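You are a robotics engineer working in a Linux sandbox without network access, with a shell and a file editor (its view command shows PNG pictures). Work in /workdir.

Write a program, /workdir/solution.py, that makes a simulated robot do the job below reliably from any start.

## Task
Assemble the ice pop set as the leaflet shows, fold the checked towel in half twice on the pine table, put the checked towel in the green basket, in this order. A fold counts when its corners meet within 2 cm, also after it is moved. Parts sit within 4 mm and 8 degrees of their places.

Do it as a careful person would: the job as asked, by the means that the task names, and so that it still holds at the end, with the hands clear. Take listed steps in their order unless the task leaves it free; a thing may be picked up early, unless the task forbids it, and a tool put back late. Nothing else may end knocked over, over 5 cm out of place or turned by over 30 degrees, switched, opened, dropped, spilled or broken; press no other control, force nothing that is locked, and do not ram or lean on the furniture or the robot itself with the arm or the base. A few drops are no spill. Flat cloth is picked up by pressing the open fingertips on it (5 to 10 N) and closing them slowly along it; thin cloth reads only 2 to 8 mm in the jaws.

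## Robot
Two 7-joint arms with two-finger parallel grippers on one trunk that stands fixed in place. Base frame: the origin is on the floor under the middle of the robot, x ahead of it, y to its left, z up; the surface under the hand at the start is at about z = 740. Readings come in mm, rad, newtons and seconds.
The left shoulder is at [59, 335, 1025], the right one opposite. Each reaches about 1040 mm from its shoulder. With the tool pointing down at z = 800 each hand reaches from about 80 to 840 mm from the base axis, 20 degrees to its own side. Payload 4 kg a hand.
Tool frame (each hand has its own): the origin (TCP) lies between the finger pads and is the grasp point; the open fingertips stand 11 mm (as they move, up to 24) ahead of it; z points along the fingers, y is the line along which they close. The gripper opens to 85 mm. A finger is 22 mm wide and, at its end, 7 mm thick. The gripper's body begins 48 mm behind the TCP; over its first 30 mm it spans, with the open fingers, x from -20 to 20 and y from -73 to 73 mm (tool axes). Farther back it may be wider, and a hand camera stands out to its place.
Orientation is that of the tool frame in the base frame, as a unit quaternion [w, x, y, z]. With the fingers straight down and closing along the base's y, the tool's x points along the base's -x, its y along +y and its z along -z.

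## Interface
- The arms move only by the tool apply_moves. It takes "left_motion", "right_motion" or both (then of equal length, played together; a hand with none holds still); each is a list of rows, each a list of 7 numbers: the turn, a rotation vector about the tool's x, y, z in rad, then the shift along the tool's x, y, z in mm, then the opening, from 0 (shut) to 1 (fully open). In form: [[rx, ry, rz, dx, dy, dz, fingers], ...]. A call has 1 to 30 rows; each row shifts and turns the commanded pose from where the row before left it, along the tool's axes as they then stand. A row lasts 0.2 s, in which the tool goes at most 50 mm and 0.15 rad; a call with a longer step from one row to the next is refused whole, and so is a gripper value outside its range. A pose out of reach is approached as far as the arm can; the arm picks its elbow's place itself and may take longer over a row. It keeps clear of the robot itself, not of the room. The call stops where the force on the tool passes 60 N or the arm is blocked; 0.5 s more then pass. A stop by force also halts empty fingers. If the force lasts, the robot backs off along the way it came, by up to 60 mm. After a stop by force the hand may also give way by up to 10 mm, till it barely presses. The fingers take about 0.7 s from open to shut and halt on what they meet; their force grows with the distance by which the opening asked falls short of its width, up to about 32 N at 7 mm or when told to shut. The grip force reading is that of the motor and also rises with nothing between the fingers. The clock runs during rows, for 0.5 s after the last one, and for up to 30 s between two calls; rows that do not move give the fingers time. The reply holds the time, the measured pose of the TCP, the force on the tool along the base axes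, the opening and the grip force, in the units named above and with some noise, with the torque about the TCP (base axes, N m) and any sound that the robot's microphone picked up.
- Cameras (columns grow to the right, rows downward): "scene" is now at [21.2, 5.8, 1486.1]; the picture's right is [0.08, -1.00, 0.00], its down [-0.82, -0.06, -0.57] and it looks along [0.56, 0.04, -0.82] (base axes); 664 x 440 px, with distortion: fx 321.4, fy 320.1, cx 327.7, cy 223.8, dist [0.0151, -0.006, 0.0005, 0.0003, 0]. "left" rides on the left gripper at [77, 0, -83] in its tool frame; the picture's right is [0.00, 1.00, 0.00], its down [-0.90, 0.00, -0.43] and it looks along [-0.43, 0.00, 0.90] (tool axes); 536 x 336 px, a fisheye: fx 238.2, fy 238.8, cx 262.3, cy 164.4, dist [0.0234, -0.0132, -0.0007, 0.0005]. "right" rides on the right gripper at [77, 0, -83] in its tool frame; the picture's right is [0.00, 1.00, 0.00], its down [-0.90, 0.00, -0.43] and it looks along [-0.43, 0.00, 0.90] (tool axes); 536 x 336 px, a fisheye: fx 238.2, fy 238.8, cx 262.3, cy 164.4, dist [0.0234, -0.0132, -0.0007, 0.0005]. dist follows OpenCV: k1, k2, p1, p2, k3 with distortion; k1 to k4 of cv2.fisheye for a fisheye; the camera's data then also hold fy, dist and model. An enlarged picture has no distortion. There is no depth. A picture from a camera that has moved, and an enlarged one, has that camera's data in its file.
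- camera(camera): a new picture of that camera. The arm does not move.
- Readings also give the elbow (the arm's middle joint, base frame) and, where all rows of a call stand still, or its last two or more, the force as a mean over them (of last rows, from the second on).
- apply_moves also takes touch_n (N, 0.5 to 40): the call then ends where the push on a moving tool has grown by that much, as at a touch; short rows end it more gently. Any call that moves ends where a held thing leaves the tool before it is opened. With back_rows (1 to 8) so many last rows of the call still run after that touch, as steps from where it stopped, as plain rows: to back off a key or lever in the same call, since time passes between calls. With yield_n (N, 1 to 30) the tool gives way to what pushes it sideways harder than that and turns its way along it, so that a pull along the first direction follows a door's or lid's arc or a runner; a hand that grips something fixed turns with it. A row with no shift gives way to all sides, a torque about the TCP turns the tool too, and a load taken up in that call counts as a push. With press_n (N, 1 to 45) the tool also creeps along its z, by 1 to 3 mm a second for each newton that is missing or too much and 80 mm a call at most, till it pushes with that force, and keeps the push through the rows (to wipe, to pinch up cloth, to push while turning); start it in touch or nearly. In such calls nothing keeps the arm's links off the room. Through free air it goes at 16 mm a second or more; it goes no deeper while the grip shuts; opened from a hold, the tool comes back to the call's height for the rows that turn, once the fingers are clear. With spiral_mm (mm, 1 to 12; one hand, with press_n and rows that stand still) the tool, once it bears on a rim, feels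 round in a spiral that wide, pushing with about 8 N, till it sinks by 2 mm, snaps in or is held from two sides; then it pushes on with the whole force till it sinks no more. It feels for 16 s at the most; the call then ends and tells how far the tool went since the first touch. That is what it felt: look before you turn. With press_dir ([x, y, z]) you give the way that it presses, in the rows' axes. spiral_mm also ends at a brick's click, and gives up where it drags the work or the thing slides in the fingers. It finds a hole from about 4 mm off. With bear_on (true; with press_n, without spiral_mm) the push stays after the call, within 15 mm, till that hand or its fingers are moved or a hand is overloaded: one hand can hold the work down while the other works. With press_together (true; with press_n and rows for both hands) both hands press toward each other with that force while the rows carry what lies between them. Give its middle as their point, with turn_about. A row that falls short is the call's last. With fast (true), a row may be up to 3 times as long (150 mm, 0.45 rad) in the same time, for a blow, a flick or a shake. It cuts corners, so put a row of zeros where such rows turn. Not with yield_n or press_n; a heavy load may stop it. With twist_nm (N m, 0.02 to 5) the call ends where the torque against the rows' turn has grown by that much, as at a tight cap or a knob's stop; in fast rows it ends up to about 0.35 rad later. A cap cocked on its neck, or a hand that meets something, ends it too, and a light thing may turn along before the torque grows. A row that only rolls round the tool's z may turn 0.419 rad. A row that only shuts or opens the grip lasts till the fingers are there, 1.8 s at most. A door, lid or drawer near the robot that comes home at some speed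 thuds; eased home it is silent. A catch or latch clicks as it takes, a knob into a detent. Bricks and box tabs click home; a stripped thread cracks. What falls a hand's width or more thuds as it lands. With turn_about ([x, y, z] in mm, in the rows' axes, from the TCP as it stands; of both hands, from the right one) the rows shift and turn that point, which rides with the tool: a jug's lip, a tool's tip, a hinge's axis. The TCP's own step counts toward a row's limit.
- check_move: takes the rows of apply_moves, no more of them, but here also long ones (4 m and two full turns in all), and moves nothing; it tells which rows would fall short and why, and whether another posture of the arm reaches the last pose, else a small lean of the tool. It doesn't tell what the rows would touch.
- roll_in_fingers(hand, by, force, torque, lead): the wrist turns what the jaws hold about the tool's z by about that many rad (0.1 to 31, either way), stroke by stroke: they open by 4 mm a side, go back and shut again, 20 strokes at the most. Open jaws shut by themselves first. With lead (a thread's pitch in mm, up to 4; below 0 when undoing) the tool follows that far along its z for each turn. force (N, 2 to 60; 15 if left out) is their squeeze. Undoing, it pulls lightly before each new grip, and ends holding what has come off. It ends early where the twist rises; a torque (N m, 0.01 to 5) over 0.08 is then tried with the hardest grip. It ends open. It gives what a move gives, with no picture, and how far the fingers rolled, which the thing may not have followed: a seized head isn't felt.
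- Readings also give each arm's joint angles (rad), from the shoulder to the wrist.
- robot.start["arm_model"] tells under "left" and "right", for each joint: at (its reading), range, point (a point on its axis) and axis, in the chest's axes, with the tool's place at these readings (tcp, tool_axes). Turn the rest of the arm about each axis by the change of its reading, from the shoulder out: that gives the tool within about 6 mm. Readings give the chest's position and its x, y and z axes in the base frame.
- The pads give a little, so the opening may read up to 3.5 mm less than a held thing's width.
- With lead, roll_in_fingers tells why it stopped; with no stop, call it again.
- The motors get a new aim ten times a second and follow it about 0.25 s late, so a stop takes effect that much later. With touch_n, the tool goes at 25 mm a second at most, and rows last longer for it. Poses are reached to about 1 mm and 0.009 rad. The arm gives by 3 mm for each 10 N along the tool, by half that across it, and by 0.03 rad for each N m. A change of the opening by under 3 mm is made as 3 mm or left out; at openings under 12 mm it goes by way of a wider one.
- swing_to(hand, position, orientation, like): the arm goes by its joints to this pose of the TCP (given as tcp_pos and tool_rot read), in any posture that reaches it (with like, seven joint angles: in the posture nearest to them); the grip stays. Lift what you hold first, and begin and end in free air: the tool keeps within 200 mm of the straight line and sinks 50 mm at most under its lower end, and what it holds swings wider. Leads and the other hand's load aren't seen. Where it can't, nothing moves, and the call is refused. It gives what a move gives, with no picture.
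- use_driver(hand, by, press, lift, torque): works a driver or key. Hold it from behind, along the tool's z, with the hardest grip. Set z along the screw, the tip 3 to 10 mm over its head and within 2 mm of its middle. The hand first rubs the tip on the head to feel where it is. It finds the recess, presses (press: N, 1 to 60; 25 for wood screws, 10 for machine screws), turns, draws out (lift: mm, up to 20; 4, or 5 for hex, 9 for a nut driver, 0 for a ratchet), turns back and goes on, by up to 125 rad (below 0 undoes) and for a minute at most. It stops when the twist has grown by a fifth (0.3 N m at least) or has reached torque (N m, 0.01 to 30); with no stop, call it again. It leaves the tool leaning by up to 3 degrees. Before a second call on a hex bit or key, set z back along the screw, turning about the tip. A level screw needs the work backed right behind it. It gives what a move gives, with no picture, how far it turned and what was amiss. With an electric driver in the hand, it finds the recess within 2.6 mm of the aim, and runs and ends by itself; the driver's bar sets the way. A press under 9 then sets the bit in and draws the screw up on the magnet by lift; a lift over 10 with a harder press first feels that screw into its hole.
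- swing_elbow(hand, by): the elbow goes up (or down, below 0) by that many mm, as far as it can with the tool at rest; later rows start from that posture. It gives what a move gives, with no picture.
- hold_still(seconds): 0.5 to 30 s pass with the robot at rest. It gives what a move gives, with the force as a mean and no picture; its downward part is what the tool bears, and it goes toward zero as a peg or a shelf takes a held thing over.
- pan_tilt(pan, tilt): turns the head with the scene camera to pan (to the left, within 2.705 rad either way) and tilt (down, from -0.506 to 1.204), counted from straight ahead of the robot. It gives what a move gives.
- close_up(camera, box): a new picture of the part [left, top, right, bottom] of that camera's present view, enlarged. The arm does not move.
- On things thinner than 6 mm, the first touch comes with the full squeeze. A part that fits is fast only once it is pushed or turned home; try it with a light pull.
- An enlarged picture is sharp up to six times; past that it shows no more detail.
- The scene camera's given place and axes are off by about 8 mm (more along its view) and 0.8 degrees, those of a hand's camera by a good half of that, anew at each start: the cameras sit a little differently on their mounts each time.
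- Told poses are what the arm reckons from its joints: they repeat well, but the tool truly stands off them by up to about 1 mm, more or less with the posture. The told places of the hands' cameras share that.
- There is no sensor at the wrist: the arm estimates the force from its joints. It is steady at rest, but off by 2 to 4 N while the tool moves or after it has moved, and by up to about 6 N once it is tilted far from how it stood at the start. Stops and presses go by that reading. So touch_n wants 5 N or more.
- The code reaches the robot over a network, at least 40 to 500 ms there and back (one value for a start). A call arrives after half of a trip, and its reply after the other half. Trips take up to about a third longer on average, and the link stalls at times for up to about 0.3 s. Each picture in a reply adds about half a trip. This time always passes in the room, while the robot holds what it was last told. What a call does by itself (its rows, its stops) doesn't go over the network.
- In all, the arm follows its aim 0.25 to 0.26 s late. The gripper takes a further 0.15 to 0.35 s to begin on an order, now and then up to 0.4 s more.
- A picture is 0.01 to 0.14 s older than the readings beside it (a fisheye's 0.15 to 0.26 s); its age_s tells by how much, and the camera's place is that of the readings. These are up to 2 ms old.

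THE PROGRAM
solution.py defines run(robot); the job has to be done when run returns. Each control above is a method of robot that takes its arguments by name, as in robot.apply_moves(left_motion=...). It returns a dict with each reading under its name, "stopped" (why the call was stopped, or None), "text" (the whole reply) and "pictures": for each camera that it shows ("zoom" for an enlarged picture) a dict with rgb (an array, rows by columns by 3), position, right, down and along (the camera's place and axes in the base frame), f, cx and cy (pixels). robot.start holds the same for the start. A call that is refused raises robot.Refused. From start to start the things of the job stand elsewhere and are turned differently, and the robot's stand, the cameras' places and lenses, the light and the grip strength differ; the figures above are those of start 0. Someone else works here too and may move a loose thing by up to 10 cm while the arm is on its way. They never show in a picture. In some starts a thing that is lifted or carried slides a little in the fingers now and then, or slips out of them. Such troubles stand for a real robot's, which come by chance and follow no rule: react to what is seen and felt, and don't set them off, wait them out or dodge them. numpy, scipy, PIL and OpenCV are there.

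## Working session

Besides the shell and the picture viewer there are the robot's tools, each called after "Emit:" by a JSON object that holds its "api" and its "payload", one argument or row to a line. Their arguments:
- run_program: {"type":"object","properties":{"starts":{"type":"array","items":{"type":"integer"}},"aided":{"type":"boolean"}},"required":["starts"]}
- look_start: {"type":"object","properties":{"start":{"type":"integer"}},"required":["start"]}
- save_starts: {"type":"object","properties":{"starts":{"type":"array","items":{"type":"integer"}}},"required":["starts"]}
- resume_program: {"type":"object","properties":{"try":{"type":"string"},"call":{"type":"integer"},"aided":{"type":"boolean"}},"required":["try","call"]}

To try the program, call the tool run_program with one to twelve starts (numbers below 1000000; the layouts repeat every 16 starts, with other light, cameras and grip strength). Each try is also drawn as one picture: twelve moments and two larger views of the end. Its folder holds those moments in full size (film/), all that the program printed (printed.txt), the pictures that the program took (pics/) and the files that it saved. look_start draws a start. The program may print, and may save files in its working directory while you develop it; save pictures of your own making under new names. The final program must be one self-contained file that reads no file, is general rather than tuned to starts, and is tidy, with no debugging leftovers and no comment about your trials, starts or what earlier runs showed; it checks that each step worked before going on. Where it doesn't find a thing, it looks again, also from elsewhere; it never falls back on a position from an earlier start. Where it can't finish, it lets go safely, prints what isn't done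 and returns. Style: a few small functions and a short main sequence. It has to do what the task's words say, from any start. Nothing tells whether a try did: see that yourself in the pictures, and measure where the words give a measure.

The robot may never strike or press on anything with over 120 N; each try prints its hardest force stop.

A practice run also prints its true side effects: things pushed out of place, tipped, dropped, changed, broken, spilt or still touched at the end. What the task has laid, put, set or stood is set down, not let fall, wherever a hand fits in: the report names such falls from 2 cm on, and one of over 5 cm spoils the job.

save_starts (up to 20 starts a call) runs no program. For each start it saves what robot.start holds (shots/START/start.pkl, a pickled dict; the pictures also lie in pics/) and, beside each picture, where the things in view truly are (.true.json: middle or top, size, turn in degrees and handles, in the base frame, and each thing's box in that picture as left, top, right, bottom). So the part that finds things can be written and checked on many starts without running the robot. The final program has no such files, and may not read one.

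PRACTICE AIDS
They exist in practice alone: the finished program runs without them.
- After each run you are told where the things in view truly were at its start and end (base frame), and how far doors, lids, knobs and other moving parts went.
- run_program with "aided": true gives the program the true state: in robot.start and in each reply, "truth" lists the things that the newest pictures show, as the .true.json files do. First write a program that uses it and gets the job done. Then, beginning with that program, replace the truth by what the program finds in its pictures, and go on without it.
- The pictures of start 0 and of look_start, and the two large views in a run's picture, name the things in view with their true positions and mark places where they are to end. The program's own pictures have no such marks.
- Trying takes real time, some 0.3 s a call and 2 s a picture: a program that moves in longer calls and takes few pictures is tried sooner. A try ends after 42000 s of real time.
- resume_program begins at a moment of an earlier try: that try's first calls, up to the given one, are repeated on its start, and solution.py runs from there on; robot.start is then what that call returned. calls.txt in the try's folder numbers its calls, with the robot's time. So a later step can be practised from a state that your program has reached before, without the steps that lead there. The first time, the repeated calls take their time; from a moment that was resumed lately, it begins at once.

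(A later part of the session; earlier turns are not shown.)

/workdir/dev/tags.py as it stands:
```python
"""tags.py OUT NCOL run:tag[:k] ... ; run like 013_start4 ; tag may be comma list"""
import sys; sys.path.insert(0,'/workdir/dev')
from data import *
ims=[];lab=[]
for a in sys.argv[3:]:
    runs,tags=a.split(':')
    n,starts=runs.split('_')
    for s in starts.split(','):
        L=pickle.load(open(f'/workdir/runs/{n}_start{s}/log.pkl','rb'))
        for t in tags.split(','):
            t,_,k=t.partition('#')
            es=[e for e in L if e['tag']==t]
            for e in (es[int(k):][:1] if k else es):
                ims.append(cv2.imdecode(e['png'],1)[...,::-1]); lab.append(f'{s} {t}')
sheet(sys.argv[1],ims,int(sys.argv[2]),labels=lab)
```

Emit:
{"api": "run_program", "payload": {
  "starts": [96,97,98,99,100,103,104,106,108,109,110,111],
  "aided": true
}}

```text
start 96: the program ran to its end; ended at 498 s after 400 calls; force stops 0; side effects: none; picture: runs/018_start96/film.png
truly, at the start (base frame, mm): ice pop rack middle [349.0, 328.0, 765.0], turned -87.0 degrees; ice pop mold middle [440.0, 379.0, 790.0], turned 166.0 degrees; red pop stick middle [599.0, 382.0, 784.0], turned -156.0 degrees; ice pop mold middle [541.0, 518.0, 781.0], turned 151.0 degrees; orange pop stick middle [619.0, 504.0, 784.0], turned -91.0 degrees; ice pop mold middle [565.0, 309.0, 790.0], turned -104.0 degrees; green pop stick middle [642.0, 214.0, 784.0], turned 94.0 degrees; ice pop mold middle [572.0, 192.0, 756.0], turned 174.0 degrees; purple pop stick middle [404.0, 508.0, 784.0], turned -136.0 degrees; small yellow funnel middle [485.0, 279.0, 776.0], turned -14.0 degrees; checked towel middle [419.0, -76.0, 741.0], its own corners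 [[246.0, 157.0, 741.0], [285.0, -331.0, 744.0], [591.0, -312.0, 741.0], [560.0, 180.0, 741.0]], 98% lying open; pine table top [660.0, 555.0, 740.0], turned 90.0 degrees; towel basket top [848.0, 31.0, 744.0], turned -93.0 degrees; drying board middle [500.0, 370.0, 771.0], turned -90.0 degrees; blue tub middle [555.0, 595.0, 762.0], turned -90.0 degrees; white clothespin middle [430.0, 595.0, 748.0], turned -87.0 degrees
truly, at the end (base frame, mm): ice pop rack middle [349.0, 327.0, 765.0], turned -87.0 degrees; ice pop mold middle [356.0, 286.0, 788.0], turned 131.0 degrees; red pop stick middle [350.0, 424.0, 818.0], turned -100.0 degrees; ice pop mold middle [351.0, 423.0, 788.0], turned -125.0 degrees; orange pop stick middle [353.0, 377.0, 818.0], turned -109.0 degrees; ice pop mold middle [354.0, 332.0, 788.0], turned -117.0 degrees; green pop stick middle [354.0, 332.0, 818.0], turned 45.0 degrees; ice pop mold middle [353.0, 377.0, 788.0], turned 113.0 degrees; purple pop stick middle [356.0, 285.0, 818.0], turned -133.0 degrees; small yellow funnel middle [359.0, 235.0, 774.0], turned 25.0 degrees; checked towel middle [853.0, 36.0, 747.0], its own corners [[772.0, -80.0, 745.0], [767.0, -71.0, 752.0], [772.0, -80.0, 747.0], [771.0, -76.0, 746.0]], 26% lying open; pine table top [660.0, 555.0, 740.0], turned 90.0 degrees; towel basket top [848.0, 30.0, 744.0], turned -93.0 degrees; green clothespin middle [370.0, 595.0, 748.0], turned -95.0 degrees; white clothespin middle [430.0, 595.0, 748.0], turned -87.0 degrees; red clothespin middle [310.0, 595.0, 748.0], turned -84.0 degrees

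start 97: the program ran to its end; ended at 630 s after 400 calls; force stops 0; side effects: none; picture: runs/018_start97/film.png
truly, at the start (base frame, mm): ice pop rack middle [307.0, 303.0, 765.0], turned -87.0 degrees; ice pop mold middle [440.0, 407.0, 780.0], turned -75.0 degrees; red pop stick middle [627.0, 205.0, 784.0], turned 101.0 degrees; ice pop mold middle [498.0, 361.0, 790.0], turned 28.0 degrees; orange pop stick middle [438.0, 292.0, 769.0], turned -46.0 degrees; ice pop mold middle [558.0, 265.0, 790.0], turned -58.0 degrees; green pop stick middle [640.0, 114.0, 784.0], turned 66.0 degrees; ice pop mold middle [378.0, 116.0, 780.0], turned 138.0 degrees; purple pop stick middle [600.0, 392.0, 784.0], turned 140.0 degrees; small yellow funnel middle [550.0, 136.0, 772.0], turned 109.0 degrees; checked towel middle [417.0, -188.0, 741.0], its own corners [[248.0, 49.0, 741.0], [278.0, -440.0, 744.0], [585.0, -427.0, 741.0], [563.0, 65.0, 741.0]], 98% lying open; pine table top [660.0, 455.0, 740.0], turned 90.0 degrees; towel basket top [812.0, -161.0, 744.0], turned -98.0 degrees; drying board middle [500.0, 270.0, 771.0], turned -90.0 degrees; blue tub middle [555.0, 495.0, 762.0], turned -90.0 degrees; white clothespin middle [430.0, 495.0, 748.0], turned -87.0 degrees
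truly, at the end (base frame, mm): ice pop rack middle [306.0, 304.0, 765.0], turned -87.0 degrees; ice pop mold middle [306.0, 401.0, 788.0], turned -65.0 degrees; red pop stick middle [307.0, 401.0, 818.0], turned 66.0 degrees; ice pop mold middle [309.0, 356.0, 788.0], turned 38.0 degrees; orange pop stick middle [309.0, 356.0, 818.0], turned 15.0 degrees; ice pop mold middle [312.0, 309.0, 788.0], turned -18.0 degrees; green pop stick middle [312.0, 309.0, 818.0], turned -51.0 degrees; ice pop mold middle [314.0, 263.0, 788.0], turned 81.0 degrees; purple pop stick middle [314.0, 262.0, 818.0], turned 90.0 degrees; small yellow funnel middle [316.0, 213.0, 774.0], turned -5.0 degrees; checked towel middle [816.0, -150.0, 747.0], its own corners [[729.0, -260.0, 745.0], [726.0, -256.0, 752.0], [729.0, -263.0, 747.0], [727.0, -257.0, 746.0]], 26% lying open; pine table top [660.0, 455.0, 740.0], turned 90.0 degrees; towel basket top [811.0, -162.0, 744.0], turned -98.0 degrees; green clothespin middle [370.0, 495.0, 748.0], turned -95.0 degrees; white clothespin middle [430.0, 495.0, 748.0], turned -87.0 degrees; red clothespin middle [310.0, 495.0, 748.0], turned -84.0 degrees

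start 98: the program ran to its end; ended at 618 s after 502 calls; force stops 0; side effects: none; picture: runs/018_start98/film.png
truly, at the start (base frame, mm): ice pop rack middle [406.0, 126.0, 765.0], turned -92.0 degrees; ice pop mold middle [750.0, 244.0, 780.0], turned 81.0 degrees; red pop stick middle [552.0, 25.0, 784.0], turned -161.0 degrees; ice pop mold middle [781.0, 120.0, 780.0], turned -37.0 degrees; orange pop stick middle [730.0, 179.0, 784.0], turned 86.0 degrees; ice pop mold middle [572.0, 168.0, 790.0], turned -124.0 degrees; green pop stick middle [605.0, 90.0, 769.0], turned -130.0 degrees; ice pop mold middle [719.0, -17.0, 780.0], turned -30.0 degrees; purple pop stick middle [592.0, 237.0, 769.0], turned 83.0 degrees; small yellow funnel middle [501.0, 329.0, 766.0], turned -177.0 degrees; checked towel middle [524.0, -266.0, 741.0], its own corners [[373.0, -18.0, 741.0], [367.0, -508.0, 744.0], [674.0, -517.0, 741.0], [688.0, -24.0, 741.0]], 99% lying open; pine table top [760.0, 355.0, 740.0], turned 90.0 degrees; towel basket top [948.0, -230.0, 744.0], turned -115.0 degrees; drying board middle [600.0, 170.0, 771.0], turned -90.0 degrees; white clothespin middle [530.0, 395.0, 748.0], turned -87.0 degrees; green clothespin middle [470.0, 395.0, 748.0], turned -95.0 degrees
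truly, at the end (base frame, mm): ice pop rack middle [405.0, 126.0, 765.0], turned -93.0 degrees; ice pop mold middle [411.0, 130.0, 788.0], turned 93.0 degrees; red pop stick middle [414.0, 222.0, 818.0], turned -164.0 degrees; ice pop mold middle [414.0, 221.0, 788.0], turned 27.0 degrees; orange pop stick middle [413.0, 177.0, 818.0], turned 120.0 degrees; ice pop mold middle [409.0, 84.0, 788.0], turned -128.0 degrees; green pop stick middle [412.0, 131.0, 818.0], turned 118.0 degrees; ice pop mold middle [413.0, 176.0, 788.0], turned 35.0 degrees; purple pop stick middle [408.0, 85.0, 818.0], turned 179.0 degrees; small yellow funnel middle [407.0, 34.0, 774.0], turned 42.0 degrees; checked towel middle [955.0, -226.0, 747.0], its own corners [[835.0, -300.0, 745.0], [834.0, -294.0, 752.0], [835.0, -302.0, 747.0], [836.0, -297.0, 747.0]], 26% lying open; pine table top [760.0, 355.0, 740.0], turned 90.0 degrees; towel basket top [948.0, -230.0, 744.0], turned -115.0 degrees; red clothespin middle [410.0, 395.0, 748.0], turned -84.0 degrees; green clothespin middle [470.0, 395.0, 748.0], turned -95.0 degrees; white clothespin middle [530.0, 395.0, 748.0], turned -87.0 degrees
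Looking again: the rack is no longer there
Looking again: the towel's end is not flat in the fingers
Looking again: the towel hung over the edge

start 99: the program ran to its end; ended at 539 s after 419 calls; force stops 0; side effects: none; picture: runs/018_start99/film.png
truly, at the start (base frame, mm): ice pop rack middle [265.0, 203.0, 765.0], turned -91.0 degrees; ice pop mold middle [610.0, 232.0, 780.0], turned -69.0 degrees; red pop stick middle [386.0, 233.0, 769.0], turned -73.0 degrees; ice pop mold middle [460.0, 287.0, 790.0], turned 135.0 degrees; orange pop stick middle [584.0, 325.0, 784.0], turned 105.0 degrees; ice pop mold middle [378.0, 27.0, 780.0], turned 172.0 degrees; green pop stick middle [498.0, 216.0, 769.0], turned -84.0 degrees; ice pop mold middle [356.0, 365.0, 780.0], turned 13.0 degrees; purple pop stick middle [578.0, 137.0, 784.0], turned 82.0 degrees; small yellow funnel middle [371.0, 303.0, 776.0], turned -7.0 degrees; checked towel middle [376.0, -237.0, 741.0], its own corners [[225.0, 11.0, 741.0], [218.0, -479.0, 744.0], [526.0, -488.0, 741.0], [540.0, 5.0, 741.0]], 98% lying open; pine table top [610.0, 405.0, 740.0], turned 90.0 degrees; towel basket top [719.0, -199.0, 744.0], turned -92.0 degrees; drying board middle [450.0, 220.0, 771.0], turned -90.0 degrees; green basket middle [719.0, -199.0, 765.0], turned -92.0 degrees; blue tub middle [505.0, 445.0, 762.0], turned -90.0 degrees
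truly, at the end (base frame, mm): ice pop rack middle [266.0, 206.0, 765.0], turned -92.0 degrees; ice pop mold middle [274.0, 257.0, 788.0], turned -3.0 degrees; red pop stick middle [276.0, 303.0, 818.0], turned 24.0 degrees; ice pop mold middle [272.0, 210.0, 788.0], turned 20.0 degrees; orange pop stick middle [274.0, 257.0, 818.0], turned 49.0 degrees; ice pop mold middle [270.0, 164.0, 788.0], turned 95.0 degrees; green pop stick middle [272.0, 211.0, 818.0], turned -56.0 degrees; ice pop mold middle [275.0, 302.0, 788.0], turned 1.0 degrees; purple pop stick middle [269.0, 164.0, 818.0], turned 11.0 degrees; small yellow funnel middle [268.0, 114.0, 774.0], turned -96.0 degrees; checked towel middle [722.0, -194.0, 747.0], its own corners [[650.0, -316.0, 745.0], [648.0, -312.0, 752.0], [654.0, -318.0, 747.0], [649.0, -313.0, 746.0]], 27% lying open; pine table top [610.0, 405.0, 740.0], turned 90.0 degrees; towel basket top [719.0, -200.0, 744.0], turned -92.0 degrees; white clothespin middle [380.0, 445.0, 748.0], turned -87.0 degrees; green clothespin middle [320.0, 445.0, 748.0], turned -95.0 degrees; blue tub middle [505.0, 445.0, 762.0], turned -90.0 degrees
Looking again: the mold part does not sit right

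start 100: the program ran to its end; ended at 462 s after 402 calls; force stops 0; side effects: none; picture: runs/018_start100/film.png
truly, at the start (base frame, mm): ice pop rack middle [359.0, 257.0, 765.0], turned -74.0 degrees; ice pop mold middle [476.0, 132.0, 790.0], turned 108.0 degrees; red pop stick middle [622.0, 189.0, 798.0], turned -90.0 degrees; ice pop mold middle [545.0, 140.0, 790.0], turned -105.0 degrees; orange pop stick middle [622.0, 313.0, 798.0], turned -90.0 degrees; ice pop mold middle [459.0, 251.0, 790.0], turned 4.0 degrees; green pop stick middle [684.0, 250.0, 784.0], turned -167.0 degrees; ice pop mold middle [651.0, 34.0, 780.0], turned -34.0 degrees; purple pop stick middle [694.0, 158.0, 784.0], turned 6.0 degrees; small yellow funnel middle [489.0, 313.0, 776.0], turned -21.0 degrees; checked towel middle [489.0, -232.0, 741.0], its own corners [[343.0, 19.0, 741.0], [327.0, -471.0, 744.0], [634.0, -486.0, 741.0], [657.0, 7.0, 741.0]], 97% lying open; pine table top [710.0, 405.0, 740.0], turned 90.0 degrees; towel basket top [849.0, -189.0, 744.0], turned -69.0 degrees; white clothespin middle [480.0, 445.0, 748.0], turned -87.0 degrees; blue tub middle [605.0, 445.0, 762.0], turned -90.0 degrees; green clothespin middle [420.0, 445.0, 748.0], turned -95.0 degrees
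truly, at the end (base frame, mm): ice pop rack middle [360.0, 260.0, 765.0], turned -74.0 degrees; ice pop mold middle [352.0, 311.0, 788.0], turned 11.0 degrees; red pop stick middle [340.0, 355.0, 818.0], turned -127.0 degrees; ice pop mold middle [376.0, 222.0, 788.0], turned -104.0 degrees; orange pop stick middle [352.0, 311.0, 818.0], turned -128.0 degrees; ice pop mold middle [365.0, 267.0, 788.0], turned 65.0 degrees; green pop stick middle [364.0, 267.0, 818.0], turned -153.0 degrees; ice pop mold middle [339.0, 355.0, 788.0], turned 49.0 degrees; purple pop stick middle [377.0, 223.0, 818.0], turned 6.0 degrees; small yellow funnel middle [390.0, 174.0, 774.0], turned -148.0 degrees; checked towel middle [851.0, -185.0, 748.0], its own corners [[831.0, -325.0, 745.0], [822.0, -319.0, 753.0], [831.0, -326.0, 746.0], [825.0, -320.0, 746.0]], 26% lying open; pine table top [710.0, 405.0, 740.0], turned 90.0 degrees; towel basket top [849.0, -189.0, 744.0], turned -69.0 degrees; red clothespin middle [360.0, 445.0, 748.0], turned -84.0 degrees; green clothespin middle [420.0, 445.0, 748.0], turned -95.0 degrees; white clothespin middle [480.0, 445.0, 748.0], turned -87.0 degrees

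start 103: the program ran to its end; ended at 586 s after 424 calls; force stops 0; side effects: none; picture: runs/018_start103/film.png
truly, at the start (base frame, mm): ice pop rack middle [326.0, 300.0, 765.0], turned -89.0 degrees; ice pop mold middle [448.0, 324.0, 790.0], turned 122.0 degrees; red pop stick middle [516.0, 288.0, 769.0], turned 1.0 degrees; ice pop mold middle [714.0, 410.0, 780.0], turned 112.0 degrees; orange pop stick middle [376.0, 406.0, 763.0], turned -118.0 degrees; ice pop mold middle [594.0, 150.0, 780.0], turned 157.0 degrees; green pop stick middle [543.0, 382.0, 769.0], turned -25.0 degrees; ice pop mold middle [423.0, 149.0, 780.0], turned -29.0 degrees; purple pop stick middle [636.0, 234.0, 784.0], turned -21.0 degrees; small yellow funnel middle [439.0, 231.0, 776.0], turned 69.0 degrees; checked towel middle [434.0, -133.0, 741.0], its own corners [[278.0, 112.0, 741.0], [282.0, -378.0, 744.0], [589.0, -381.0, 741.0], [593.0, 112.0, 741.0]], 98% lying open; pine table top [660.0, 505.0, 740.0], turned 90.0 degrees; towel basket top [817.0, -65.0, 744.0], turned -107.0 degrees; blue tub middle [555.0, 545.0, 762.0], turned -90.0 degrees; white clothespin middle [430.0, 545.0, 748.0], turned -87.0 degrees; green clothespin middle [370.0, 545.0, 748.0], turned -95.0 degrees
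truly, at the end (base frame, mm): ice pop rack middle [327.0, 302.0, 765.0], turned -89.0 degrees; ice pop mold middle [332.0, 307.0, 788.0], turned 177.0 degrees; red pop stick middle [329.0, 399.0, 818.0], turned -7.0 degrees; ice pop mold middle [330.0, 399.0, 788.0], turned 46.0 degrees; orange pop stick middle [331.0, 353.0, 818.0], turned -174.0 degrees; ice pop mold middle [331.0, 353.0, 788.0], turned 158.0 degrees; green pop stick middle [331.0, 306.0, 818.0], turned -34.0 degrees; ice pop mold middle [333.0, 261.0, 788.0], turned -81.0 degrees; purple pop stick middle [333.0, 261.0, 818.0], turned -73.0 degrees; small yellow funnel middle [334.0, 210.0, 774.0], turned -35.0 degrees; checked towel middle [821.0, -54.0, 748.0], its own corners [[719.0, -149.0, 745.0], [713.0, -140.0, 753.0], [716.0, -152.0, 746.0], [716.0, -143.0, 746.0]], 27% lying open; pine table top [660.0, 505.0, 740.0], turned 90.0 degrees; towel basket top [817.0, -65.0, 744.0], turned -107.0 degrees; green clothespin middle [370.0, 545.0, 748.0], turned -95.0 degrees; white clothespin middle [430.0, 545.0, 748.0], turned -87.0 degrees; red clothespin middle [310.0, 545.0, 748.0], turned -84.0 degrees

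start 104: the program ran to its end; ended at 551 s after 401 calls; force stops 0; side effects: none; picture: runs/018_start104/film.png
truly, at the start (base frame, mm): ice pop rack middle [378.0, 357.0, 765.0], turned -85.0 degrees; ice pop mold middle [556.0, 310.0, 790.0], turned -139.0 degrees; red pop stick middle [602.0, 394.0, 769.0], turned -108.0 degrees; ice pop mold middle [476.0, 444.0, 790.0], turned -90.0 degrees; orange pop stick middle [628.0, 479.0, 769.0], turned -132.0 degrees; ice pop mold middle [616.0, 106.0, 757.0], turned -171.0 degrees; green pop stick middle [690.0, 337.0, 784.0], turned 155.0 degrees; ice pop mold middle [602.0, 210.0, 756.0], turned 180.0 degrees; purple pop stick middle [515.0, 216.0, 784.0], turned -177.0 degrees; small yellow funnel middle [481.0, 367.0, 776.0], turned 29.0 degrees; checked towel middle [478.0, -110.0, 741.0], its own corners [[332.0, 141.0, 741.0], [316.0, -349.0, 744.0], [623.0, -364.0, 741.0], [646.0, 129.0, 741.0]], 97% lying open; pine table top [710.0, 555.0, 740.0], turned 90.0 degrees; towel basket top [809.0, -71.0, 744.0], turned -84.0 degrees; drying board middle [550.0, 370.0, 771.0], turned -90.0 degrees; blue tub middle [605.0, 595.0, 762.0], turned -90.0 degrees; white clothespin middle [480.0, 595.0, 748.0], turned -87.0 degrees
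truly, at the end (base frame, mm): ice pop rack middle [377.0, 356.0, 765.0], turned -86.0 degrees; ice pop mold middle [386.0, 314.0, 788.0], turned -143.0 degrees; red pop stick middle [376.0, 452.0, 818.0], turned 25.0 degrees; ice pop mold middle [383.0, 360.0, 788.0], turned -87.0 degrees; orange pop stick middle [379.0, 407.0, 818.0], turned 12.0 degrees; ice pop mold middle [377.0, 451.0, 788.0], turned -121.0 degrees; green pop stick middle [383.0, 360.0, 818.0], turned 151.0 degrees; ice pop mold middle [379.0, 406.0, 788.0], turned -169.0 degrees; purple pop stick middle [386.0, 314.0, 818.0], turned -174.0 degrees; small yellow funnel middle [389.0, 265.0, 774.0], turned 13.0 degrees; checked towel middle [811.0, -67.0, 747.0], its own corners [[752.0, -196.0, 745.0], [745.0, -189.0, 752.0], [752.0, -196.0, 747.0], [750.0, -192.0, 746.0]], 26% lying open; pine table top [710.0, 555.0, 740.0], turned 90.0 degrees; towel basket top [809.0, -71.0, 744.0], turned -84.0 degrees; red clothespin middle [360.0, 595.0, 748.0], turned -84.0 degrees; green clothespin middle [420.0, 595.0, 748.0], turned -95.0 degrees; white clothespin middle [480.0, 595.0, 748.0], turned -87.0 degrees

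start 106: the program ran to its end; ended at 475 s after 403 calls; force stops 0; side effects: none; picture: runs/018_start106/film.png
truly, at the start (base frame, mm): ice pop rack middle [363.0, 212.0, 765.0], turned -85.0 degrees; ice pop mold middle [482.0, 318.0, 790.0], turned -55.0 degrees; red pop stick middle [651.0, 99.0, 784.0], turned -171.0 degrees; ice pop mold middle [613.0, 37.0, 780.0], turned -177.0 degrees; orange pop stick middle [668.0, 353.0, 784.0], turned 172.0 degrees; ice pop mold middle [531.0, 64.0, 780.0], turned 122.0 degrees; green pop stick middle [461.0, 90.0, 784.0], turned -20.0 degrees; ice pop mold middle [473.0, 259.0, 790.0], turned -159.0 degrees; purple pop stick middle [687.0, 185.0, 784.0], turned 173.0 degrees; small yellow funnel middle [572.0, 160.0, 776.0], turned 64.0 degrees; checked towel middle [475.0, -230.0, 741.0], its own corners [[341.0, 28.0, 741.0], [302.0, -461.0, 745.0], [608.0, -490.0, 741.0], [655.0, 0.0, 741.0]], 98% lying open; pine table top [710.0, 405.0, 740.0], turned 90.0 degrees; towel basket top [804.0, -199.0, 744.0], turned -85.0 degrees; drying board middle [550.0, 220.0, 771.0], turned -90.0 degrees; white clothespin middle [480.0, 445.0, 748.0], turned -87.0 degrees; green clothespin middle [420.0, 445.0, 748.0], turned -95.0 degrees
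truly, at the end (base frame, mm): ice pop rack middle [363.0, 212.0, 765.0], turned -85.0 degrees; ice pop mold middle [366.0, 263.0, 788.0], turned -55.0 degrees; red pop stick middle [361.0, 309.0, 818.0], turned -167.0 degrees; ice pop mold middle [372.0, 171.0, 788.0], turned 174.0 degrees; orange pop stick middle [366.0, 264.0, 818.0], turned 176.0 degrees; ice pop mold middle [368.0, 217.0, 788.0], turned 125.0 degrees; green pop stick middle [368.0, 217.0, 818.0], turned -16.0 degrees; ice pop mold middle [361.0, 309.0, 788.0], turned -153.0 degrees; purple pop stick middle [372.0, 171.0, 818.0], turned 160.0 degrees; small yellow funnel middle [378.0, 122.0, 774.0], turned -76.0 degrees; checked towel middle [805.0, -193.0, 747.0], its own corners [[745.0, -321.0, 745.0], [742.0, -315.0, 753.0], [746.0, -322.0, 746.0], [742.0, -317.0, 746.0]], 26% lying open; pine table top [710.0, 405.0, 740.0], turned 90.0 degrees; towel basket top [804.0, -199.0, 744.0], turned -85.0 degrees; red clothespin middle [360.0, 445.0, 748.0], turned -84.0 degrees; green clothespin middle [420.0, 445.0, 748.0], turned -95.0 degrees; white clothespin middle [480.0, 445.0, 748.0], turned -87.0 degrees

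start 108: the program ran to its end; ended at 541 s after 401 calls; force stops 0; side effects: none; picture: runs/018_start108/film.png
truly, at the start (base frame, mm): ice pop rack middle [306.0, 298.0, 765.0], turned -88.0 degrees; ice pop mold middle [421.0, 338.0, 790.0], turned 21.0 degrees; red pop stick middle [572.0, 289.0, 798.0], turned -90.0 degrees; ice pop mold middle [489.0, 431.0, 790.0], turned 101.0 degrees; orange pop stick middle [498.0, 290.0, 769.0], turned -154.0 degrees; ice pop mold middle [550.0, 207.0, 790.0], turned -163.0 degrees; green pop stick middle [634.0, 385.0, 784.0], turned -127.0 degrees; ice pop mold middle [366.0, 401.0, 773.0], turned -75.0 degrees; purple pop stick middle [628.0, 254.0, 784.0], turned -78.0 degrees; small yellow funnel middle [395.0, 209.0, 772.0], turned 78.0 degrees; checked towel middle [421.0, -100.0, 741.0], its own corners [[259.0, 141.0, 741.0], [275.0, -349.0, 744.0], [582.0, -344.0, 741.0], [573.0, 150.0, 741.0]], 98% lying open; pine table top [660.0, 505.0, 740.0], turned 90.0 degrees; towel basket top [847.0, -77.0, 744.0], turned -114.0 degrees; drying board middle [500.0, 320.0, 771.0], turned -90.0 degrees; blue tub middle [555.0, 545.0, 762.0], turned -90.0 degrees; white clothespin middle [430.0, 545.0, 748.0], turned -87.0 degrees
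truly, at the end (base frame, mm): ice pop rack middle [306.0, 300.0, 765.0], turned -88.0 degrees; ice pop mold middle [312.0, 305.0, 788.0], turned -3.0 degrees; red pop stick middle [308.0, 398.0, 818.0], turned -131.0 degrees; ice pop mold middle [310.0, 351.0, 788.0], turned 113.0 degrees; orange pop stick middle [309.0, 351.0, 818.0], turned -13.0 degrees; ice pop mold middle [314.0, 259.0, 788.0], turned 144.0 degrees; green pop stick middle [312.0, 305.0, 818.0], turned -178.0 degrees; ice pop mold middle [308.0, 397.0, 788.0], turned 6.0 degrees; purple pop stick middle [313.0, 259.0, 818.0], turned -127.0 degrees; small yellow funnel middle [316.0, 209.0, 774.0], turned 41.0 degrees; checked towel middle [851.0, -70.0, 748.0], its own corners [[733.0, -149.0, 745.0], [738.0, -143.0, 753.0], [740.0, -155.0, 748.0], [733.0, -146.0, 746.0]], 26% lying open; pine table top [660.0, 505.0, 740.0], turned 90.0 degrees; towel basket top [847.0, -77.0, 744.0], turned -114.0 degrees; green clothespin middle [370.0, 545.0, 748.0], turned -95.0 degrees; white clothespin middle [430.0, 545.0, 748.0], turned -87.0 degrees; red clothespin middle [310.0, 545.0, 748.0], turned -84.0 degrees

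start 109: the program ran to its end; ended at 1103 s after 813 calls; force stops 0; side effects: none; picture: runs/018_start109/film.png
truly, at the start (base frame, mm): ice pop rack middle [319.0, 228.0, 765.0], turned 97.0 degrees; ice pop mold middle [636.0, 155.0, 780.0], turned -162.0 degrees; red pop stick middle [470.0, 138.0, 784.0], turned 71.0 degrees; ice pop mold middle [434.0, 212.0, 790.0], turned 114.0 degrees; orange pop stick middle [641.0, 259.0, 784.0], turned -93.0 degrees; ice pop mold middle [567.0, 417.0, 781.0], turned -3.0 degrees; green pop stick middle [418.0, 389.0, 759.0], turned 161.0 degrees; ice pop mold middle [415.0, 76.0, 757.0], turned 88.0 degrees; purple pop stick middle [612.0, 322.0, 784.0], turned 63.0 degrees; small yellow funnel middle [413.0, 287.0, 776.0], turned -45.0 degrees; checked towel middle [425.0, -176.0, 741.0], its own corners [[252.0, 58.0, 741.0], [291.0, -431.0, 744.0], [597.0, -412.0, 741.0], [566.0, 80.0, 741.0]], 98% lying open; pine table top [660.0, 455.0, 740.0], turned 90.0 degrees; towel basket top [801.0, -102.0, 744.0], turned -80.0 degrees; drying board middle [489.0, 266.0, 771.0], turned -91.0 degrees; white clothespin middle [430.0, 495.0, 748.0], turned -87.0 degrees; blue tub middle [555.0, 496.0, 762.0], turned -90.0 degrees
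truly, at the end (base frame, mm): ice pop rack middle [320.0, 228.0, 765.0], turned 97.0 degrees; ice pop mold middle [320.0, 178.0, 788.0], turned -119.0 degrees; red pop stick middle [327.0, 132.0, 818.0], turned 72.0 degrees; ice pop mold middle [327.0, 132.0, 788.0], turned 111.0 degrees; orange pop stick middle [319.0, 179.0, 818.0], turned -124.0 degrees; ice pop mold middle [315.0, 224.0, 788.0], turned 148.0 degrees; green pop stick middle [315.0, 223.0, 818.0], turned 98.0 degrees; ice pop mold middle [310.0, 270.0, 788.0], turned 74.0 degrees; purple pop stick middle [310.0, 271.0, 818.0], turned -6.0 degrees; small yellow funnel middle [303.0, 320.0, 774.0], turned -53.0 degrees; checked towel middle [801.0, -94.0, 747.0], its own corners [[750.0, -224.0, 745.0], [747.0, -222.0, 752.0], [753.0, -228.0, 746.0], [748.0, -222.0, 746.0]], 26% lying open; pine table top [660.0, 455.0, 740.0], turned 90.0 degrees; towel basket top [801.0, -102.0, 744.0], turned -80.0 degrees; green clothespin middle [370.0, 495.0, 748.0], turned -95.0 degrees; white clothespin middle [430.0, 495.0, 748.0], turned -87.0 degrees; red clothespin middle [310.0, 495.0, 748.0], turned -84.0 degrees
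Looking again: the left hand was stopped (stopped in row 6 (left hand): the held thing left the tool; the commanded pose is now the measured one)
Looking again: the orange part is no longer there
Looking again: the orange part is no longer there
Looking again: the orange part is no longer there
Looking again: the orange part is no longer there
Looking again: the orange part is no longer there
Looking again: the orange part is no longer there

start 110: the program ran to its end; ended at 687 s after 459 calls; force stops 0; side effects: none; picture: runs/018_start110/film.png
truly, at the start (base frame, mm): ice pop rack middle [382.0, 342.0, 765.0], turned -80.0 degrees; ice pop mold middle [495.0, 436.0, 790.0], turned 50.0 degrees; red pop stick middle [548.0, 308.0, 769.0], turned 157.0 degrees; ice pop mold middle [736.0, 290.0, 780.0], turned 147.0 degrees; orange pop stick middle [691.0, 430.0, 784.0], turned -84.0 degrees; ice pop mold middle [489.0, 345.0, 790.0], turned 76.0 degrees; green pop stick middle [679.0, 215.0, 784.0], turned 169.0 degrees; ice pop mold middle [540.0, 166.0, 780.0], turned -55.0 degrees; purple pop stick middle [616.0, 428.0, 798.0], turned -5.0 degrees; small yellow funnel middle [482.0, 258.0, 776.0], turned -90.0 degrees; checked towel middle [482.0, -157.0, 741.0], its own corners [[343.0, 98.0, 741.0], [314.0, -391.0, 744.0], [620.0, -415.0, 741.0], [657.0, 77.0, 741.0]], 98% lying open; pine table top [710.0, 505.0, 740.0], turned 90.0 degrees; towel basket top [779.0, -96.0, 744.0], turned -94.0 degrees; drying board middle [550.0, 320.0, 771.0], turned -90.0 degrees; white clothespin middle [480.0, 545.0, 748.0], turned -87.0 degrees; blue tub middle [605.0, 545.0, 762.0], turned -90.0 degrees
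truly, at the end (base frame, mm): ice pop rack middle [383.0, 344.0, 765.0], turned -80.0 degrees; ice pop mold middle [381.0, 395.0, 788.0], turned 63.0 degrees; red pop stick middle [373.0, 440.0, 818.0], turned 38.0 degrees; ice pop mold middle [373.0, 440.0, 788.0], turned 81.0 degrees; orange pop stick middle [381.0, 395.0, 818.0], turned -6.0 degrees; ice pop mold middle [389.0, 349.0, 788.0], turned 88.0 degrees; green pop stick middle [388.0, 349.0, 818.0], turned 178.0 degrees; ice pop mold middle [396.0, 303.0, 788.0], turned -53.0 degrees; purple pop stick middle [396.0, 304.0, 818.0], turned 2.0 degrees; small yellow funnel middle [405.0, 253.0, 774.0], turned 158.0 degrees; checked towel middle [782.0, -92.0, 747.0], its own corners [[702.0, -209.0, 745.0], [701.0, -203.0, 752.0], [707.0, -210.0, 747.0], [701.0, -206.0, 746.0]], 26% lying open; pine table top [710.0, 505.0, 740.0], turned 90.0 degrees; towel basket top [779.0, -96.0, 744.0], turned -94.0 degrees; red clothespin middle [360.0, 545.0, 748.0], turned -84.0 degrees; green clothespin middle [420.0, 545.0, 748.0], turned -95.0 degrees; white clothespin middle [480.0, 545.0, 748.0], turned -87.0 degrees
Looking again: the left hand was stopped (stopped in row 6 (left hand): the held thing left the tool; the commanded pose is now the measured one)
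solution.py:1650: RuntimeWarning: invalid value encountered in arccos
  deg=lambda R:np.degrees(np.arccos(-R[2,2]))

start 111: the program ran to its end; ended at 597 s after 452 calls; force stops 0; side effects: none; picture: runs/018_start111/film.png
truly, at the start (base frame, mm): ice pop rack middle [414.0, 252.0, 765.0], turned -112.0 degrees; ice pop mold middle [690.0, 59.0, 780.0], turned 100.0 degrees; red pop stick middle [538.0, 172.0, 769.0], turned 100.0 degrees; ice pop mold middle [745.0, 178.0, 780.0], turned -146.0 degrees; orange pop stick middle [656.0, 140.0, 769.0], turned 176.0 degrees; ice pop mold middle [599.0, 159.0, 790.0], turned -134.0 degrees; green pop stick middle [586.0, 84.0, 784.0], turned -149.0 degrees; ice pop mold middle [467.0, 67.0, 780.0], turned -4.0 degrees; purple pop stick middle [736.0, 350.0, 784.0], turned 109.0 degrees; small yellow funnel middle [540.0, 291.0, 776.0], turned -47.0 degrees; checked towel middle [511.0, -223.0, 741.0], its own corners [[355.0, 22.0, 741.0], [359.0, -468.0, 744.0], [666.0, -470.0, 741.0], [669.0, 23.0, 741.0]], 96% lying open; pine table top [760.0, 405.0, 740.0], turned 90.0 degrees; towel basket top [930.0, -151.0, 744.0], turned -67.0 degrees; drying board middle [600.0, 220.0, 771.0], turned -90.0 degrees; red clothespin middle [410.0, 445.0, 748.0], turned -84.0 degrees; green clothespin middle [470.0, 445.0, 748.0], turned -95.0 degrees
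truly, at the end (base frame, mm): ice pop rack middle [414.0, 254.0, 765.0], turned -112.0 degrees; ice pop mold middle [455.0, 342.0, 788.0], turned 129.0 degrees; red pop stick middle [455.0, 342.0, 818.0], turned -157.0 degrees; ice pop mold middle [438.0, 299.0, 788.0], turned -116.0 degrees; orange pop stick middle [437.0, 299.0, 818.0], turned 9.0 degrees; ice pop mold middle [404.0, 213.0, 788.0], turned -133.0 degrees; green pop stick middle [420.0, 257.0, 818.0], turned -149.0 degrees; ice pop mold middle [421.0, 256.0, 788.0], turned -6.0 degrees; purple pop stick middle [404.0, 213.0, 818.0], turned 93.0 degrees; small yellow funnel middle [385.0, 167.0, 774.0], turned 178.0 degrees; checked towel middle [932.0, -155.0, 747.0], its own corners [[918.0, -295.0, 745.0], [911.0, -290.0, 753.0], [916.0, -295.0, 747.0], [914.0, -294.0, 746.0]], 27% lying open; pine table top [760.0, 405.0, 740.0], turned 90.0 degrees; towel basket top [930.0, -151.0, 744.0], turned -67.0 degrees; red clothespin middle [410.0, 445.0, 748.0], turned -84.0 degrees; green clothespin middle [470.0, 445.0, 748.0], turned -95.0 degrees; white clothespin middle [530.0, 445.0, 748.0], turned -87.0 degrees
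Looking again: the red part is no longer there
```

```bash
cd /workdir && cp solution.py dev/last_full_build.py; python3 dev/rel.py 018 | sed 's/^\([0-9]*\) [^|]*|/\1/' | awk -F'|' '{print $1 "|" $(NF-2) "|" $NF}' | cut -c1-150; grep -h "hang" runs/018_*/out.txt | cut -c1-80; grep -H "MISHAP\|REFUSED\|lower False" runs/018_*/out.txt | cut -c6-150
```

```text
96 see_ -1,-3,6 (2,2,-2) | see_ -4,-7,13 2,2,4 0,-5,5 [15] | see_ -5,-9,7 0,0,2 -1,-4,1 [12]
97 see_ -1,-5,6 (2,1,-2) | see_ -3,-4,8 2,2,1 -1,-5,1 [10] | see_ -4,-4,7 0,3,2 -2,-3,1 [9]
98 see_ 1,-4,7 (1,1,-2) | see_ -3,-1,12 3,5,3 0,-2,4 [12] | see_ -3,-5,7 1,2,2 0,-3,2 [9]
99 see_ -5,-2,5 (3,1,-2) | see_ -2,-2,11 5,4,4 0,-4,3 [12] | see_ -2,-4,7 4,2,2 -1,-3,1 [10]
100 see_ -3,-5,5 (4,2,-2) | see_ -6,-7,9 0,3,1 -2,-7,2 [14] | see_ -6,-9,8 0,1,1 -4,-7,1 [13]
103 see_ -2,-5,6 (1,1,-2) | see_ -8,-5,9 -2,4,1 -5,-7,1 [13] | see_ -8,-7,8 -2,4,1 -5,-5,1 [14]
104 see_ -4,-4,6 (2,1,-2) | see_ -4,-5,13 2,3,5 0,-5,5 [14] | see_ -6,-8,7 0,0,2 -2,-4,1 [12]
106 see_ 0,-3,6 (2,1,-2) | see_ -2,-4,10 2,3,1 -1,-5,2 [12] | see_ -2,-6,8 1,1,1 -3,-4,1 [11]
108 see_ -2,-3,6 (2,1,-2) | see_ 3,-4,12 9,5,4 -2,-4,3 [14] | see_ 2,-8,8 9,3,3 -1,-3,1 [13]
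109 see_ -1,-3,6 (2,1,-2) | see_ -1,-1,8 4,6,1 -1,-4,1 [11] | see_ -3,-2,7 2,4,1 -2,-2,1 [10]
110 see_ -4,-2,6 (4,2,-2) | see_ -1,-3,12 7,4,5 0,-3,4 [13] | see_ -1,-6,7 5,1,2 -1,-3,1 [10]
111 see_ 1,-3,6 (1,0,-2) | see_ -4,-4,14 -1,1,4 -2,-3,4 [15] | see_ -4,-7,8 -2,-1,2 -3,-2,1 [12]
  hang [[25, 31], [8, 32], [13, 32], [26, 31]]
  hang [[-6, 29], [-8, 31], [3, 30], [1, 29]]
  hang [[25, 34], [-2, 31], [8, 31], [27, 33]]
  hang [[6, 30], [0, 30], [10, 29], [11, 30]]
  hang [[5, 29], [-14, 31], [5, 30], [9, 29]]
  hang [[5, 31], [1, 30], [13, 30], [8, 30]]
  hang [[-6, 29], [-9, 30], [5, 30], [2, 29]]
  hang [[10, 29], [-4, 30], [10, 29], [14, 29]]
  hang [[-1, 30], [-5, 31], [8, 30], [10, 30]]
  hang [[-8, 29], [-15, 33], [3, 31], [-6, 29]]
  290.6 set_aside apply l [552.7 110.8 823.2] F [-3.6, 1.7, 2.1] w 14.9 22.7 q [
  hang [[3, 30], [-6, 31], [8, 30], [6, 30]]
  hang [[3, 30], [-1, 31], [9, 30], [8, 30]]
018_start109/out.txt:255 !! MISHAP in put_down the left hand was stopped (stopped in row 6 (left hand): the held thing left the tool; the command
018_start109/out.txt:398 !! MISHAP in pick_up the orange part is no longer there
018_start109/out.txt:516 !! MISHAP in pick_up the orange part is no longer there
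018_start109/out.txt:590 !! MISHAP in pick_up the orange part is no longer there
018_start109/out.txt:663 !! MISHAP in pick_up the orange part is no longer there
018_start109/out.txt:737 !! MISHAP in pick_up the orange part is no longer there
018_start109/out.txt:812 !! MISHAP in pick_up the orange part is no longer there
018_start110/out.txt:264 !! MISHAP in put_down the left hand was stopped (stopped in row 6 (left hand): the held thing left the tool; the command
018_start111/out.txt:257 !! MISHAP in pick_up the red part is no longer there
018_start98/out.txt:283 !! MISHAP in track_rack the rack is no longer there
018_start98/out.txt:506 !! MISHAP in take_end the towel's end is not flat in the fingers
018_start98/out.txt:519 !! MISHAP in bring_over_edge the towel hung over the edge
018_start99/out.txt:195 !! MISHAP in transfer the mold part does not sit right
```

```bash
cd /workdir && grep -n -B8 -A12 "MISHAP" runs/018_start109/out.txt | sed -n 1,60p | cut -c1-230
```

```text
36-229 #74 measure red 412,130,913 t1 s65 e-1.3,-1.4,0.9 T1 65/64/65/33/65/64
37-229 #74 held_part slid [ 0.15 -0.67 -0.44] [0. 0. 0.]
38-235 #74 lower True d[ 0.43 -1.18  0.09] F[ 0.5 -0.3  4.9]
39-238 #74 put_down rac 320,227,740 t0 s59 e-0.1,-0.8,0.5 T0
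40-238 #77 is_seated True red 329,130,818 t5 s46 e1.5,-1.8,0.1 T0 dev 2.6
41-245 #80 measure ora 638,258,785 t0 s68 e-2.8,-1.1,1.4 T0 68
42-252 #80 pick_up True orange seat 5 c0.3 2>0 w14:14.4 g21.2
43-  254.9 put_down apply l [405.  176.7 954.6] F [1.3, -0.1, 1.1] w 4.4 0.0 q [ 0.5  0.3  0.1  1.9 -0.   1.  -1.4] heard: thud stopped in row 6 (left hand): the held thing left the tool; the commanded pose is now the measured one
44:255 !! MISHAP in put_down the left hand was stopped (stopped in row 6 (left hand): the held thing left the tool; the commanded pose is now the measured one)
45-274 #86 is_seated True red 327,132,819 t1 s59 e-0.2,-0.5,1.4 T0 dev 2.7
46-274 #86 is_seated True mol 308,269,789 t1 s48 e-1.8,-1.2,1.5 T0 dev 1.8
47-274 #86 is_seated True mol 314,223,789 t1 s49 e-1.8,-0.6,1.3 T0 dev 1.7
48-274 #86 is_seated True mol 319,177,790 t2 s58 e-1.9,-0.5,1.6 T0 dev 1.8
49-274 #86 take_stock filled [4, 3, 2, 1, 0] rac 319,229,740 t0 s55 e-1.4,0.7,0.5 T0 | ora 371,118,764 t119 s60 e-0.2,-0.1,1.3 T115 | gre 416,388,759 t89 s73 e-1.7,-0.7,-0.2 T90 | pur 611,321,783 t2 s66 e-1.4,-0.7,-1.4 T0 | fun 41
50-291 #89 measure pur 609,320,786 t0 s62 e-2.8,-1.6,1.7 T0 62
51-298 #89 pick_up True purple seat 7 c0.5 11>12 w14:14.4 g18.3
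52-302 #95 measure pur 394,267,913 t1 s65 e-2.3,-3.2,2.0 T0 65/65/65/35/65/64
53-302 #95 held_part slid [ 2.44 -3.14 -0.42] [-1.  0.  0.]
54-309 #95 lower True d[-0.31 -0.23  1.39] F[0.8 0.3 3. ]
55-312 #95 put_down rac 320,228,740 t0 s35 e-0.5,-0.3,0.5 T0
56-312 #98 is_seated True pur 308,268,820 t0 s59 e-1.6,-2.1,2.1 T0 dev 1.8
--
66-375 #116 measure ora 555,209,927 t96 s55 e3.1,0.5,-5.4 T97 33/38/55/55/26/33
67-375 #116 held_part slid [ 5.1  -3.89 -9.09] [-0. 18.  0.]
68-379 #119 measure ora 551,206,936 t79 s40 e2.7,0.9,-4.7 T79 40/40/40/40/40/29
69-379 #119 held_part slid [-1.05  0.65  0.27] [ 0.  1. -0.]
70-383 #119 lower True d[-1.14  0.24 -1.8 ] F[-0.7 -2.6  0.8]
71-386 #119 put_down rac 320,227,740 t0 s32 e-0.1,-1.3,0.5 T0
72-386 #122 measure ora 468,214,762 t95 s6 e-15.1,-7.8,-10.9 T115 6
73-398 #125 measure ora 469,216,762 t95 s12 e-13.8,-6.0,-10.6 T115 12
74:398 !! MISHAP in pick_up the orange part is no longer there
75-421 #131 is_seated True pur 309,269,819 t1 s48 e-1.2,-0.7,0.6 T0 dev 1.1
76-421 #131 is_seated True gre 314,223,819 t2 s52 e-1.0,-0.1,0.8 T0 dev 1.1
77-421 #131 is_seated True red 326,131,820 t0 s53 e-0.6,-0.7,1.6 T0 dev 2.3
78-421 #131 is_seated True mol 321,176,790 t2 s55 e0.2,-1.9,1.8 T0 dev 3.4
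79-421 #131 take_stock filled [7, 6, 4, 3, 2, 1, 0] rac 319,228,740 t0 s57 e-1.4,0.4,0.5 T0 | ora 482,220,773 t116 s65 e-1.3,-1.6,0.1 T115 | fun 412,286,774 t2 s71 e-0.9,-1.0,-2.0 T0
80-439 #134 measure ora 482,221,772 t115 s47 e-1.1,-0.8,-0.5 T115 47
81-446 #134 pick_up True orange seat None c0.8 32>6 w8:7.8 g25.0
82-450 #137 measure ora 554,205,938 t80 s53 e2.1,-0.6,-4.2 T78 53/52/52/49/50/52
83-450 #137 held_part slid [ 1.83 -2.6   0.19] [-0.  2. -1.]
84-455 #137 lower True d[-0.69  0.17 -0.79] F[-0.9 -0.7  1.1]
85-457 #137 put_down rac 319,228,740 t0 s57 e-1.4,0.4,0.5 T0
86-457 #140 measure ora 468,210,770 t83 s21 e0.1,-8.2,-3.3 T114 21
--
91-494 #149 measure ora 554,208,938 t86 s52 e2.0,-0.2,-4.0 T84 52/52/51/51/51/47
92-494 #149 held_part slid [ 0.95 -2.33 -4.12] [-0.  8. -2.]
93-498 #152 measure ora 551,205,941 t78 s59 e2.0,-0.1,-4.5 T76 59/59/59/27/59/59
94-498 #152 held_part slid [ 0.01 -0.08  0.76] [-0. -0.  0.]
95-502 #152 lower True d[-1.39 -0.2  -0.6 ] F[-1.3 -0.3 -0.8]
96-505 #152 put_down rac 319,228,740 t0 s57 e-1.4,0.4,0.5 T0
97-505 #155 measure ora 465,206,771 t76 s10 e-9.1,-17.1,-1.7 T115 10
98-516 #158 measure ora 465,205,775 t81 s11 e-8.7,-18.0,2.4 T115 11
99:516 !! MISHAP in pick_up the orange part is no longer there
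100-543 #164 is_seated True pur 308,269,819 t1 s55 e-1.6,-0.8,0.8 T0 dev 1.0
101-543 #164 is_seated True gre 314,222,819 t0 s54 e-1.4,-0.7,1.1 T0 dev 1.7
102-543 #164 is_seated True red 326,132,820 t1 s57 e-1.3,-0.2,1.8 T0 dev 2.1
103-543 #164 is_seated True mol 323,178,791 t6 s42 e2.2,0.3,2.8 T0 dev 5.3
104-543 #164 take_stock filled [7, 6, 4, 3, 2, 1, 0] rac 318,228,740 t0 s57 e-1.6,0.5,0.5 T0 | ora 472,221,773 t116 s65 e-2.0,-1.5,-0.1 T115 | fun 412,286,774 t2 s69 e-1.0,-0.9,-1.9 T0
105-561 #167 measure ora 472,221,774 t116 s50 e-2.0,-1.5,0.7 T115 50
106-568 #167 pick_up True orange seat None c0.8 32>6 w8:7.8 g25.2
```

```bash
cd /workdir && for d in runs/01[128]_*; do awk -v d=${d:5} '/pick_up True .* seat None/{p=$0; f=1} f&&/put_down rac/{f=2; next} f==2&&/measure/{print d, substr(p,index(p,"True")+5,34), "->", substr($0,index($0,"measure")+8,60); f=0}' $d/out.txt; done; sed -n 150,185p runs/018_start109/out.txt | grep -v is_seated | cut -c1-150; python3 dev/tags.py m.png 6 018_109:held_part#15,held_part#16,transfer#21,transfer#22,transfer#24,transfer#25 2>&1 | tail -1
```

```text
011_start35 mold seat None c0.8 8>8 w31:31.7 g -> mol 398,160,768 t87 s55 e1.3,0.9,2.2 T89 ends 0.55/0.45
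011_start36 mold seat None c3.1 18>8 w33:33.5  -> mol 501,157,769 t88 s76 e-1.8,-0.9,2.8 T89 ends 0.76/0.51
011_start39 orange seat None c1.9 46>8 w8:7.5  -> ora 454,380,766 t72 s86 e-0.8,-0.6,0.1 T72
011_start41 orange seat None c1.7 30>30 w8:7.5 -> ora 468,337,765 t73 s77 e0.9,0.5,-0.6 T73
011_start41 green seat None c0.8 18>7 w14:14.4 -> gre 477,340,767 t73 s78 e0.9,1.3,0.7 T73
011_start41 purple seat None c2.5 14>30 w8:7.5 -> pur 469,336,765 t73 s79 e0.3,0.8,-0.5 T73
012_start37 red seat None c0.7 13>19 w14:14.4  -> red 453,303,764 t73 s75 e0.5,0.1,-1.6 T73 75
012_start38 orange seat None c1.1 19>18 w14:14 -> ora 502,398,766 t75 s49 e-0.6,0.7,-0.2 T73 49
012_start38 purple seat None c1.1 8>18 w8:7.5  -> pur 509,391,767 t72 s43 e-3.7,-0.1,1.2 T73 43
012_start40 orange seat None c6.2 23>30 w40:39 -> ora 540,301,767 t72 s19 e-3.8,4.9,1.0 T72 19
012_start43 green seat None c2.0 19>21 w14:14. -> gre 426,377,767 t71 s75 e-0.3,-0.1,0.6 T72 75
012_start47 orange seat None c1.5 17>18 w14:14 -> ora 542,158,768 t67 s12 e9.1,-4.0,2.3 T72 12
012_start51 green seat None c1.1 44>8 w8:7.5 g -> gre 402,163,765 t72 s68 e-0.7,-0.9,-1.3 T73 68
018_start103 orange seat None c1.8 46>8 w8:7.6  -> ora 453,381,765 t72 s69 e-0.4,-0.4,-1.4 T73 69
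018_start109 orange seat None c2.4 45>30 w8:8.1 -> ora 468,214,762 t95 s6 e-15.1,-7.8,-10.9 T115 6
018_start109 orange seat None c0.8 32>6 w8:7.8  -> ora 468,210,770 t83 s21 e0.1,-8.2,-3.3 T114 21
018_start109 orange seat None c0.7 24>6 w8:7.8  -> ora 465,206,771 t76 s10 e-9.1,-17.1,-1.7 T115 10
018_start109 orange seat None c0.8 32>6 w8:7.8  -> ora 464,207,770 t73 s6 e18.3,-13.2,-2.8 T115 6
018_start109 orange seat None c0.8 32>6 w8:7.8  -> ora 462,209,767 t77 s1 e29.5,-13.0,-6.1 T115 1
018_start109 orange seat None c0.8 33>6 w8:8.1  -> ora 459,206,771 t81 s5 e15.5,-17.8,-2.5 T115 5
018_start109 orange seat None c0.8 32>6 w8:7.8  -> ora 469,209,762 t76 s9 e16.9,-11.4,-11.3 T115 9
018_start109 orange seat None c0.8 33>6 w8:7.8  -> ora 467,207,765 t90 s53 e2.0,-0.5,-5.0 T90 53
018_start110 orange seat None c2.7 24>30 w40:39 -> ora 504,378,767 t72 s67 e-1.2,-3.4,1.2 T73 67
018_start111 orange seat None c1.5 17>18 w14:14 -> ora 552,156,765 t73 s75 e0.4,-0.2,-0.8 T73 75
018_start98 purple seat None c3.4 31>30 w8:8.1 -> pur 553,108,766 t73 s76 e-0.8,-0.0,-0.4 T73 76
794 #224 held_part slid [ 3.13 -2.55 -2.81] [-0.  2. -1.]
798 #224 lower True d[-0.77 -0.9  -1.57] F[1.1 0.3 1. ]
801 #224 put_down rac 319,229,740 t0 s56 e-1.4,0.5,0.5 T0
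801 #227 measure ora 469,209,762 t76 s9 e16.9,-11.4,-11.3 T115 9
812 #230 measure ora 465,208,761 t69 s9 e12.7,-12.3,-11.8 T115 9
812 !! MISHAP in pick_up the orange part is no longer there
839 #236 take_stock filled [7, 6, 4, 3, 2, 1, 0] rac 318,229,740 t0 s57 e-1.6,0.8,0.5 T0 | ora 451,219,773 t116 s63 e-1.5,-0.9,-0.1 T115 | fun 412,286
855 #239 measure ora 450,219,774 t115 s51 e-1.7,-0.8,0.7 T115 51
862 #239 pick_up True orange seat None c0.8 33>6 w8:7.8 g24.7
866 #242 measure ora 554,205,937 t79 s52 e1.3,0.3,-3.8 T78 52/53/52/48/50/53
866 #242 held_part slid [ 1.85 -2.34 -0.58] [-0.  2. -2.]
870 #242 lower True d[-0.25 -0.45 -2.17] F[1.4 0.3 0.8]
873 #242 put_down rac 318,229,740 t0 s57 e-1.6,0.8,0.5 T0
873 #245 measure ora 467,207,765 t90 s53 e2.0,-0.5,-5.0 T90 53
884 #248 measure ora 463,207,772 t91 s55 e-2.5,-1.4,1.6 T90 55
884 #248 pick_up False orange seat 5 c4.4 42>48 w14:26.3 g0.0
891 #251 measure ora 461,206,774 t90 s58 e-3.9,-2.3,4.0 T90 58
898 #251 pick_up True orange seat 5 c3.8 32>60 w14:14.4 g21.1
904 #257 measure ora 401,174,920 t3 s52 e-1.7,-3.0,0.6 T1 52/47/52/45/39/26
904 #257 held_part slid [-4.23  0.06 -1.96] [ 2.  0. -3.]
910 #257 lower True d[ 0.4  -1.16 -0.55] F[ 1.8 -1.7  3.6]
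913 #257 put_down rac 320,227,740 t0 s53 e-0.4,-1.2,0.5 T0
920 #263 measure fun 412,285,777 t1 s50 e-1.3,-2.4,0.8 T0 50
927 #263 pick_up True funnel seat 8 c0.8 23>24 w12:13.7 g24.7
930 #269 measure fun 389,317,925 t2 s59 e-2.4,-1.8,-0.1 T1 59/44/59/41/58/37
930 #269 held_part slid [ 1.19  0.46 -0.09] [ 0.  1. -0.]
936 #269 lower True d[-0.58 -0.22  0.05] F[0.4 1.  3.4]
939 #269 put_down rac 320,227,740 t0 s54 e0.1,-1.4,0.5 T0
```

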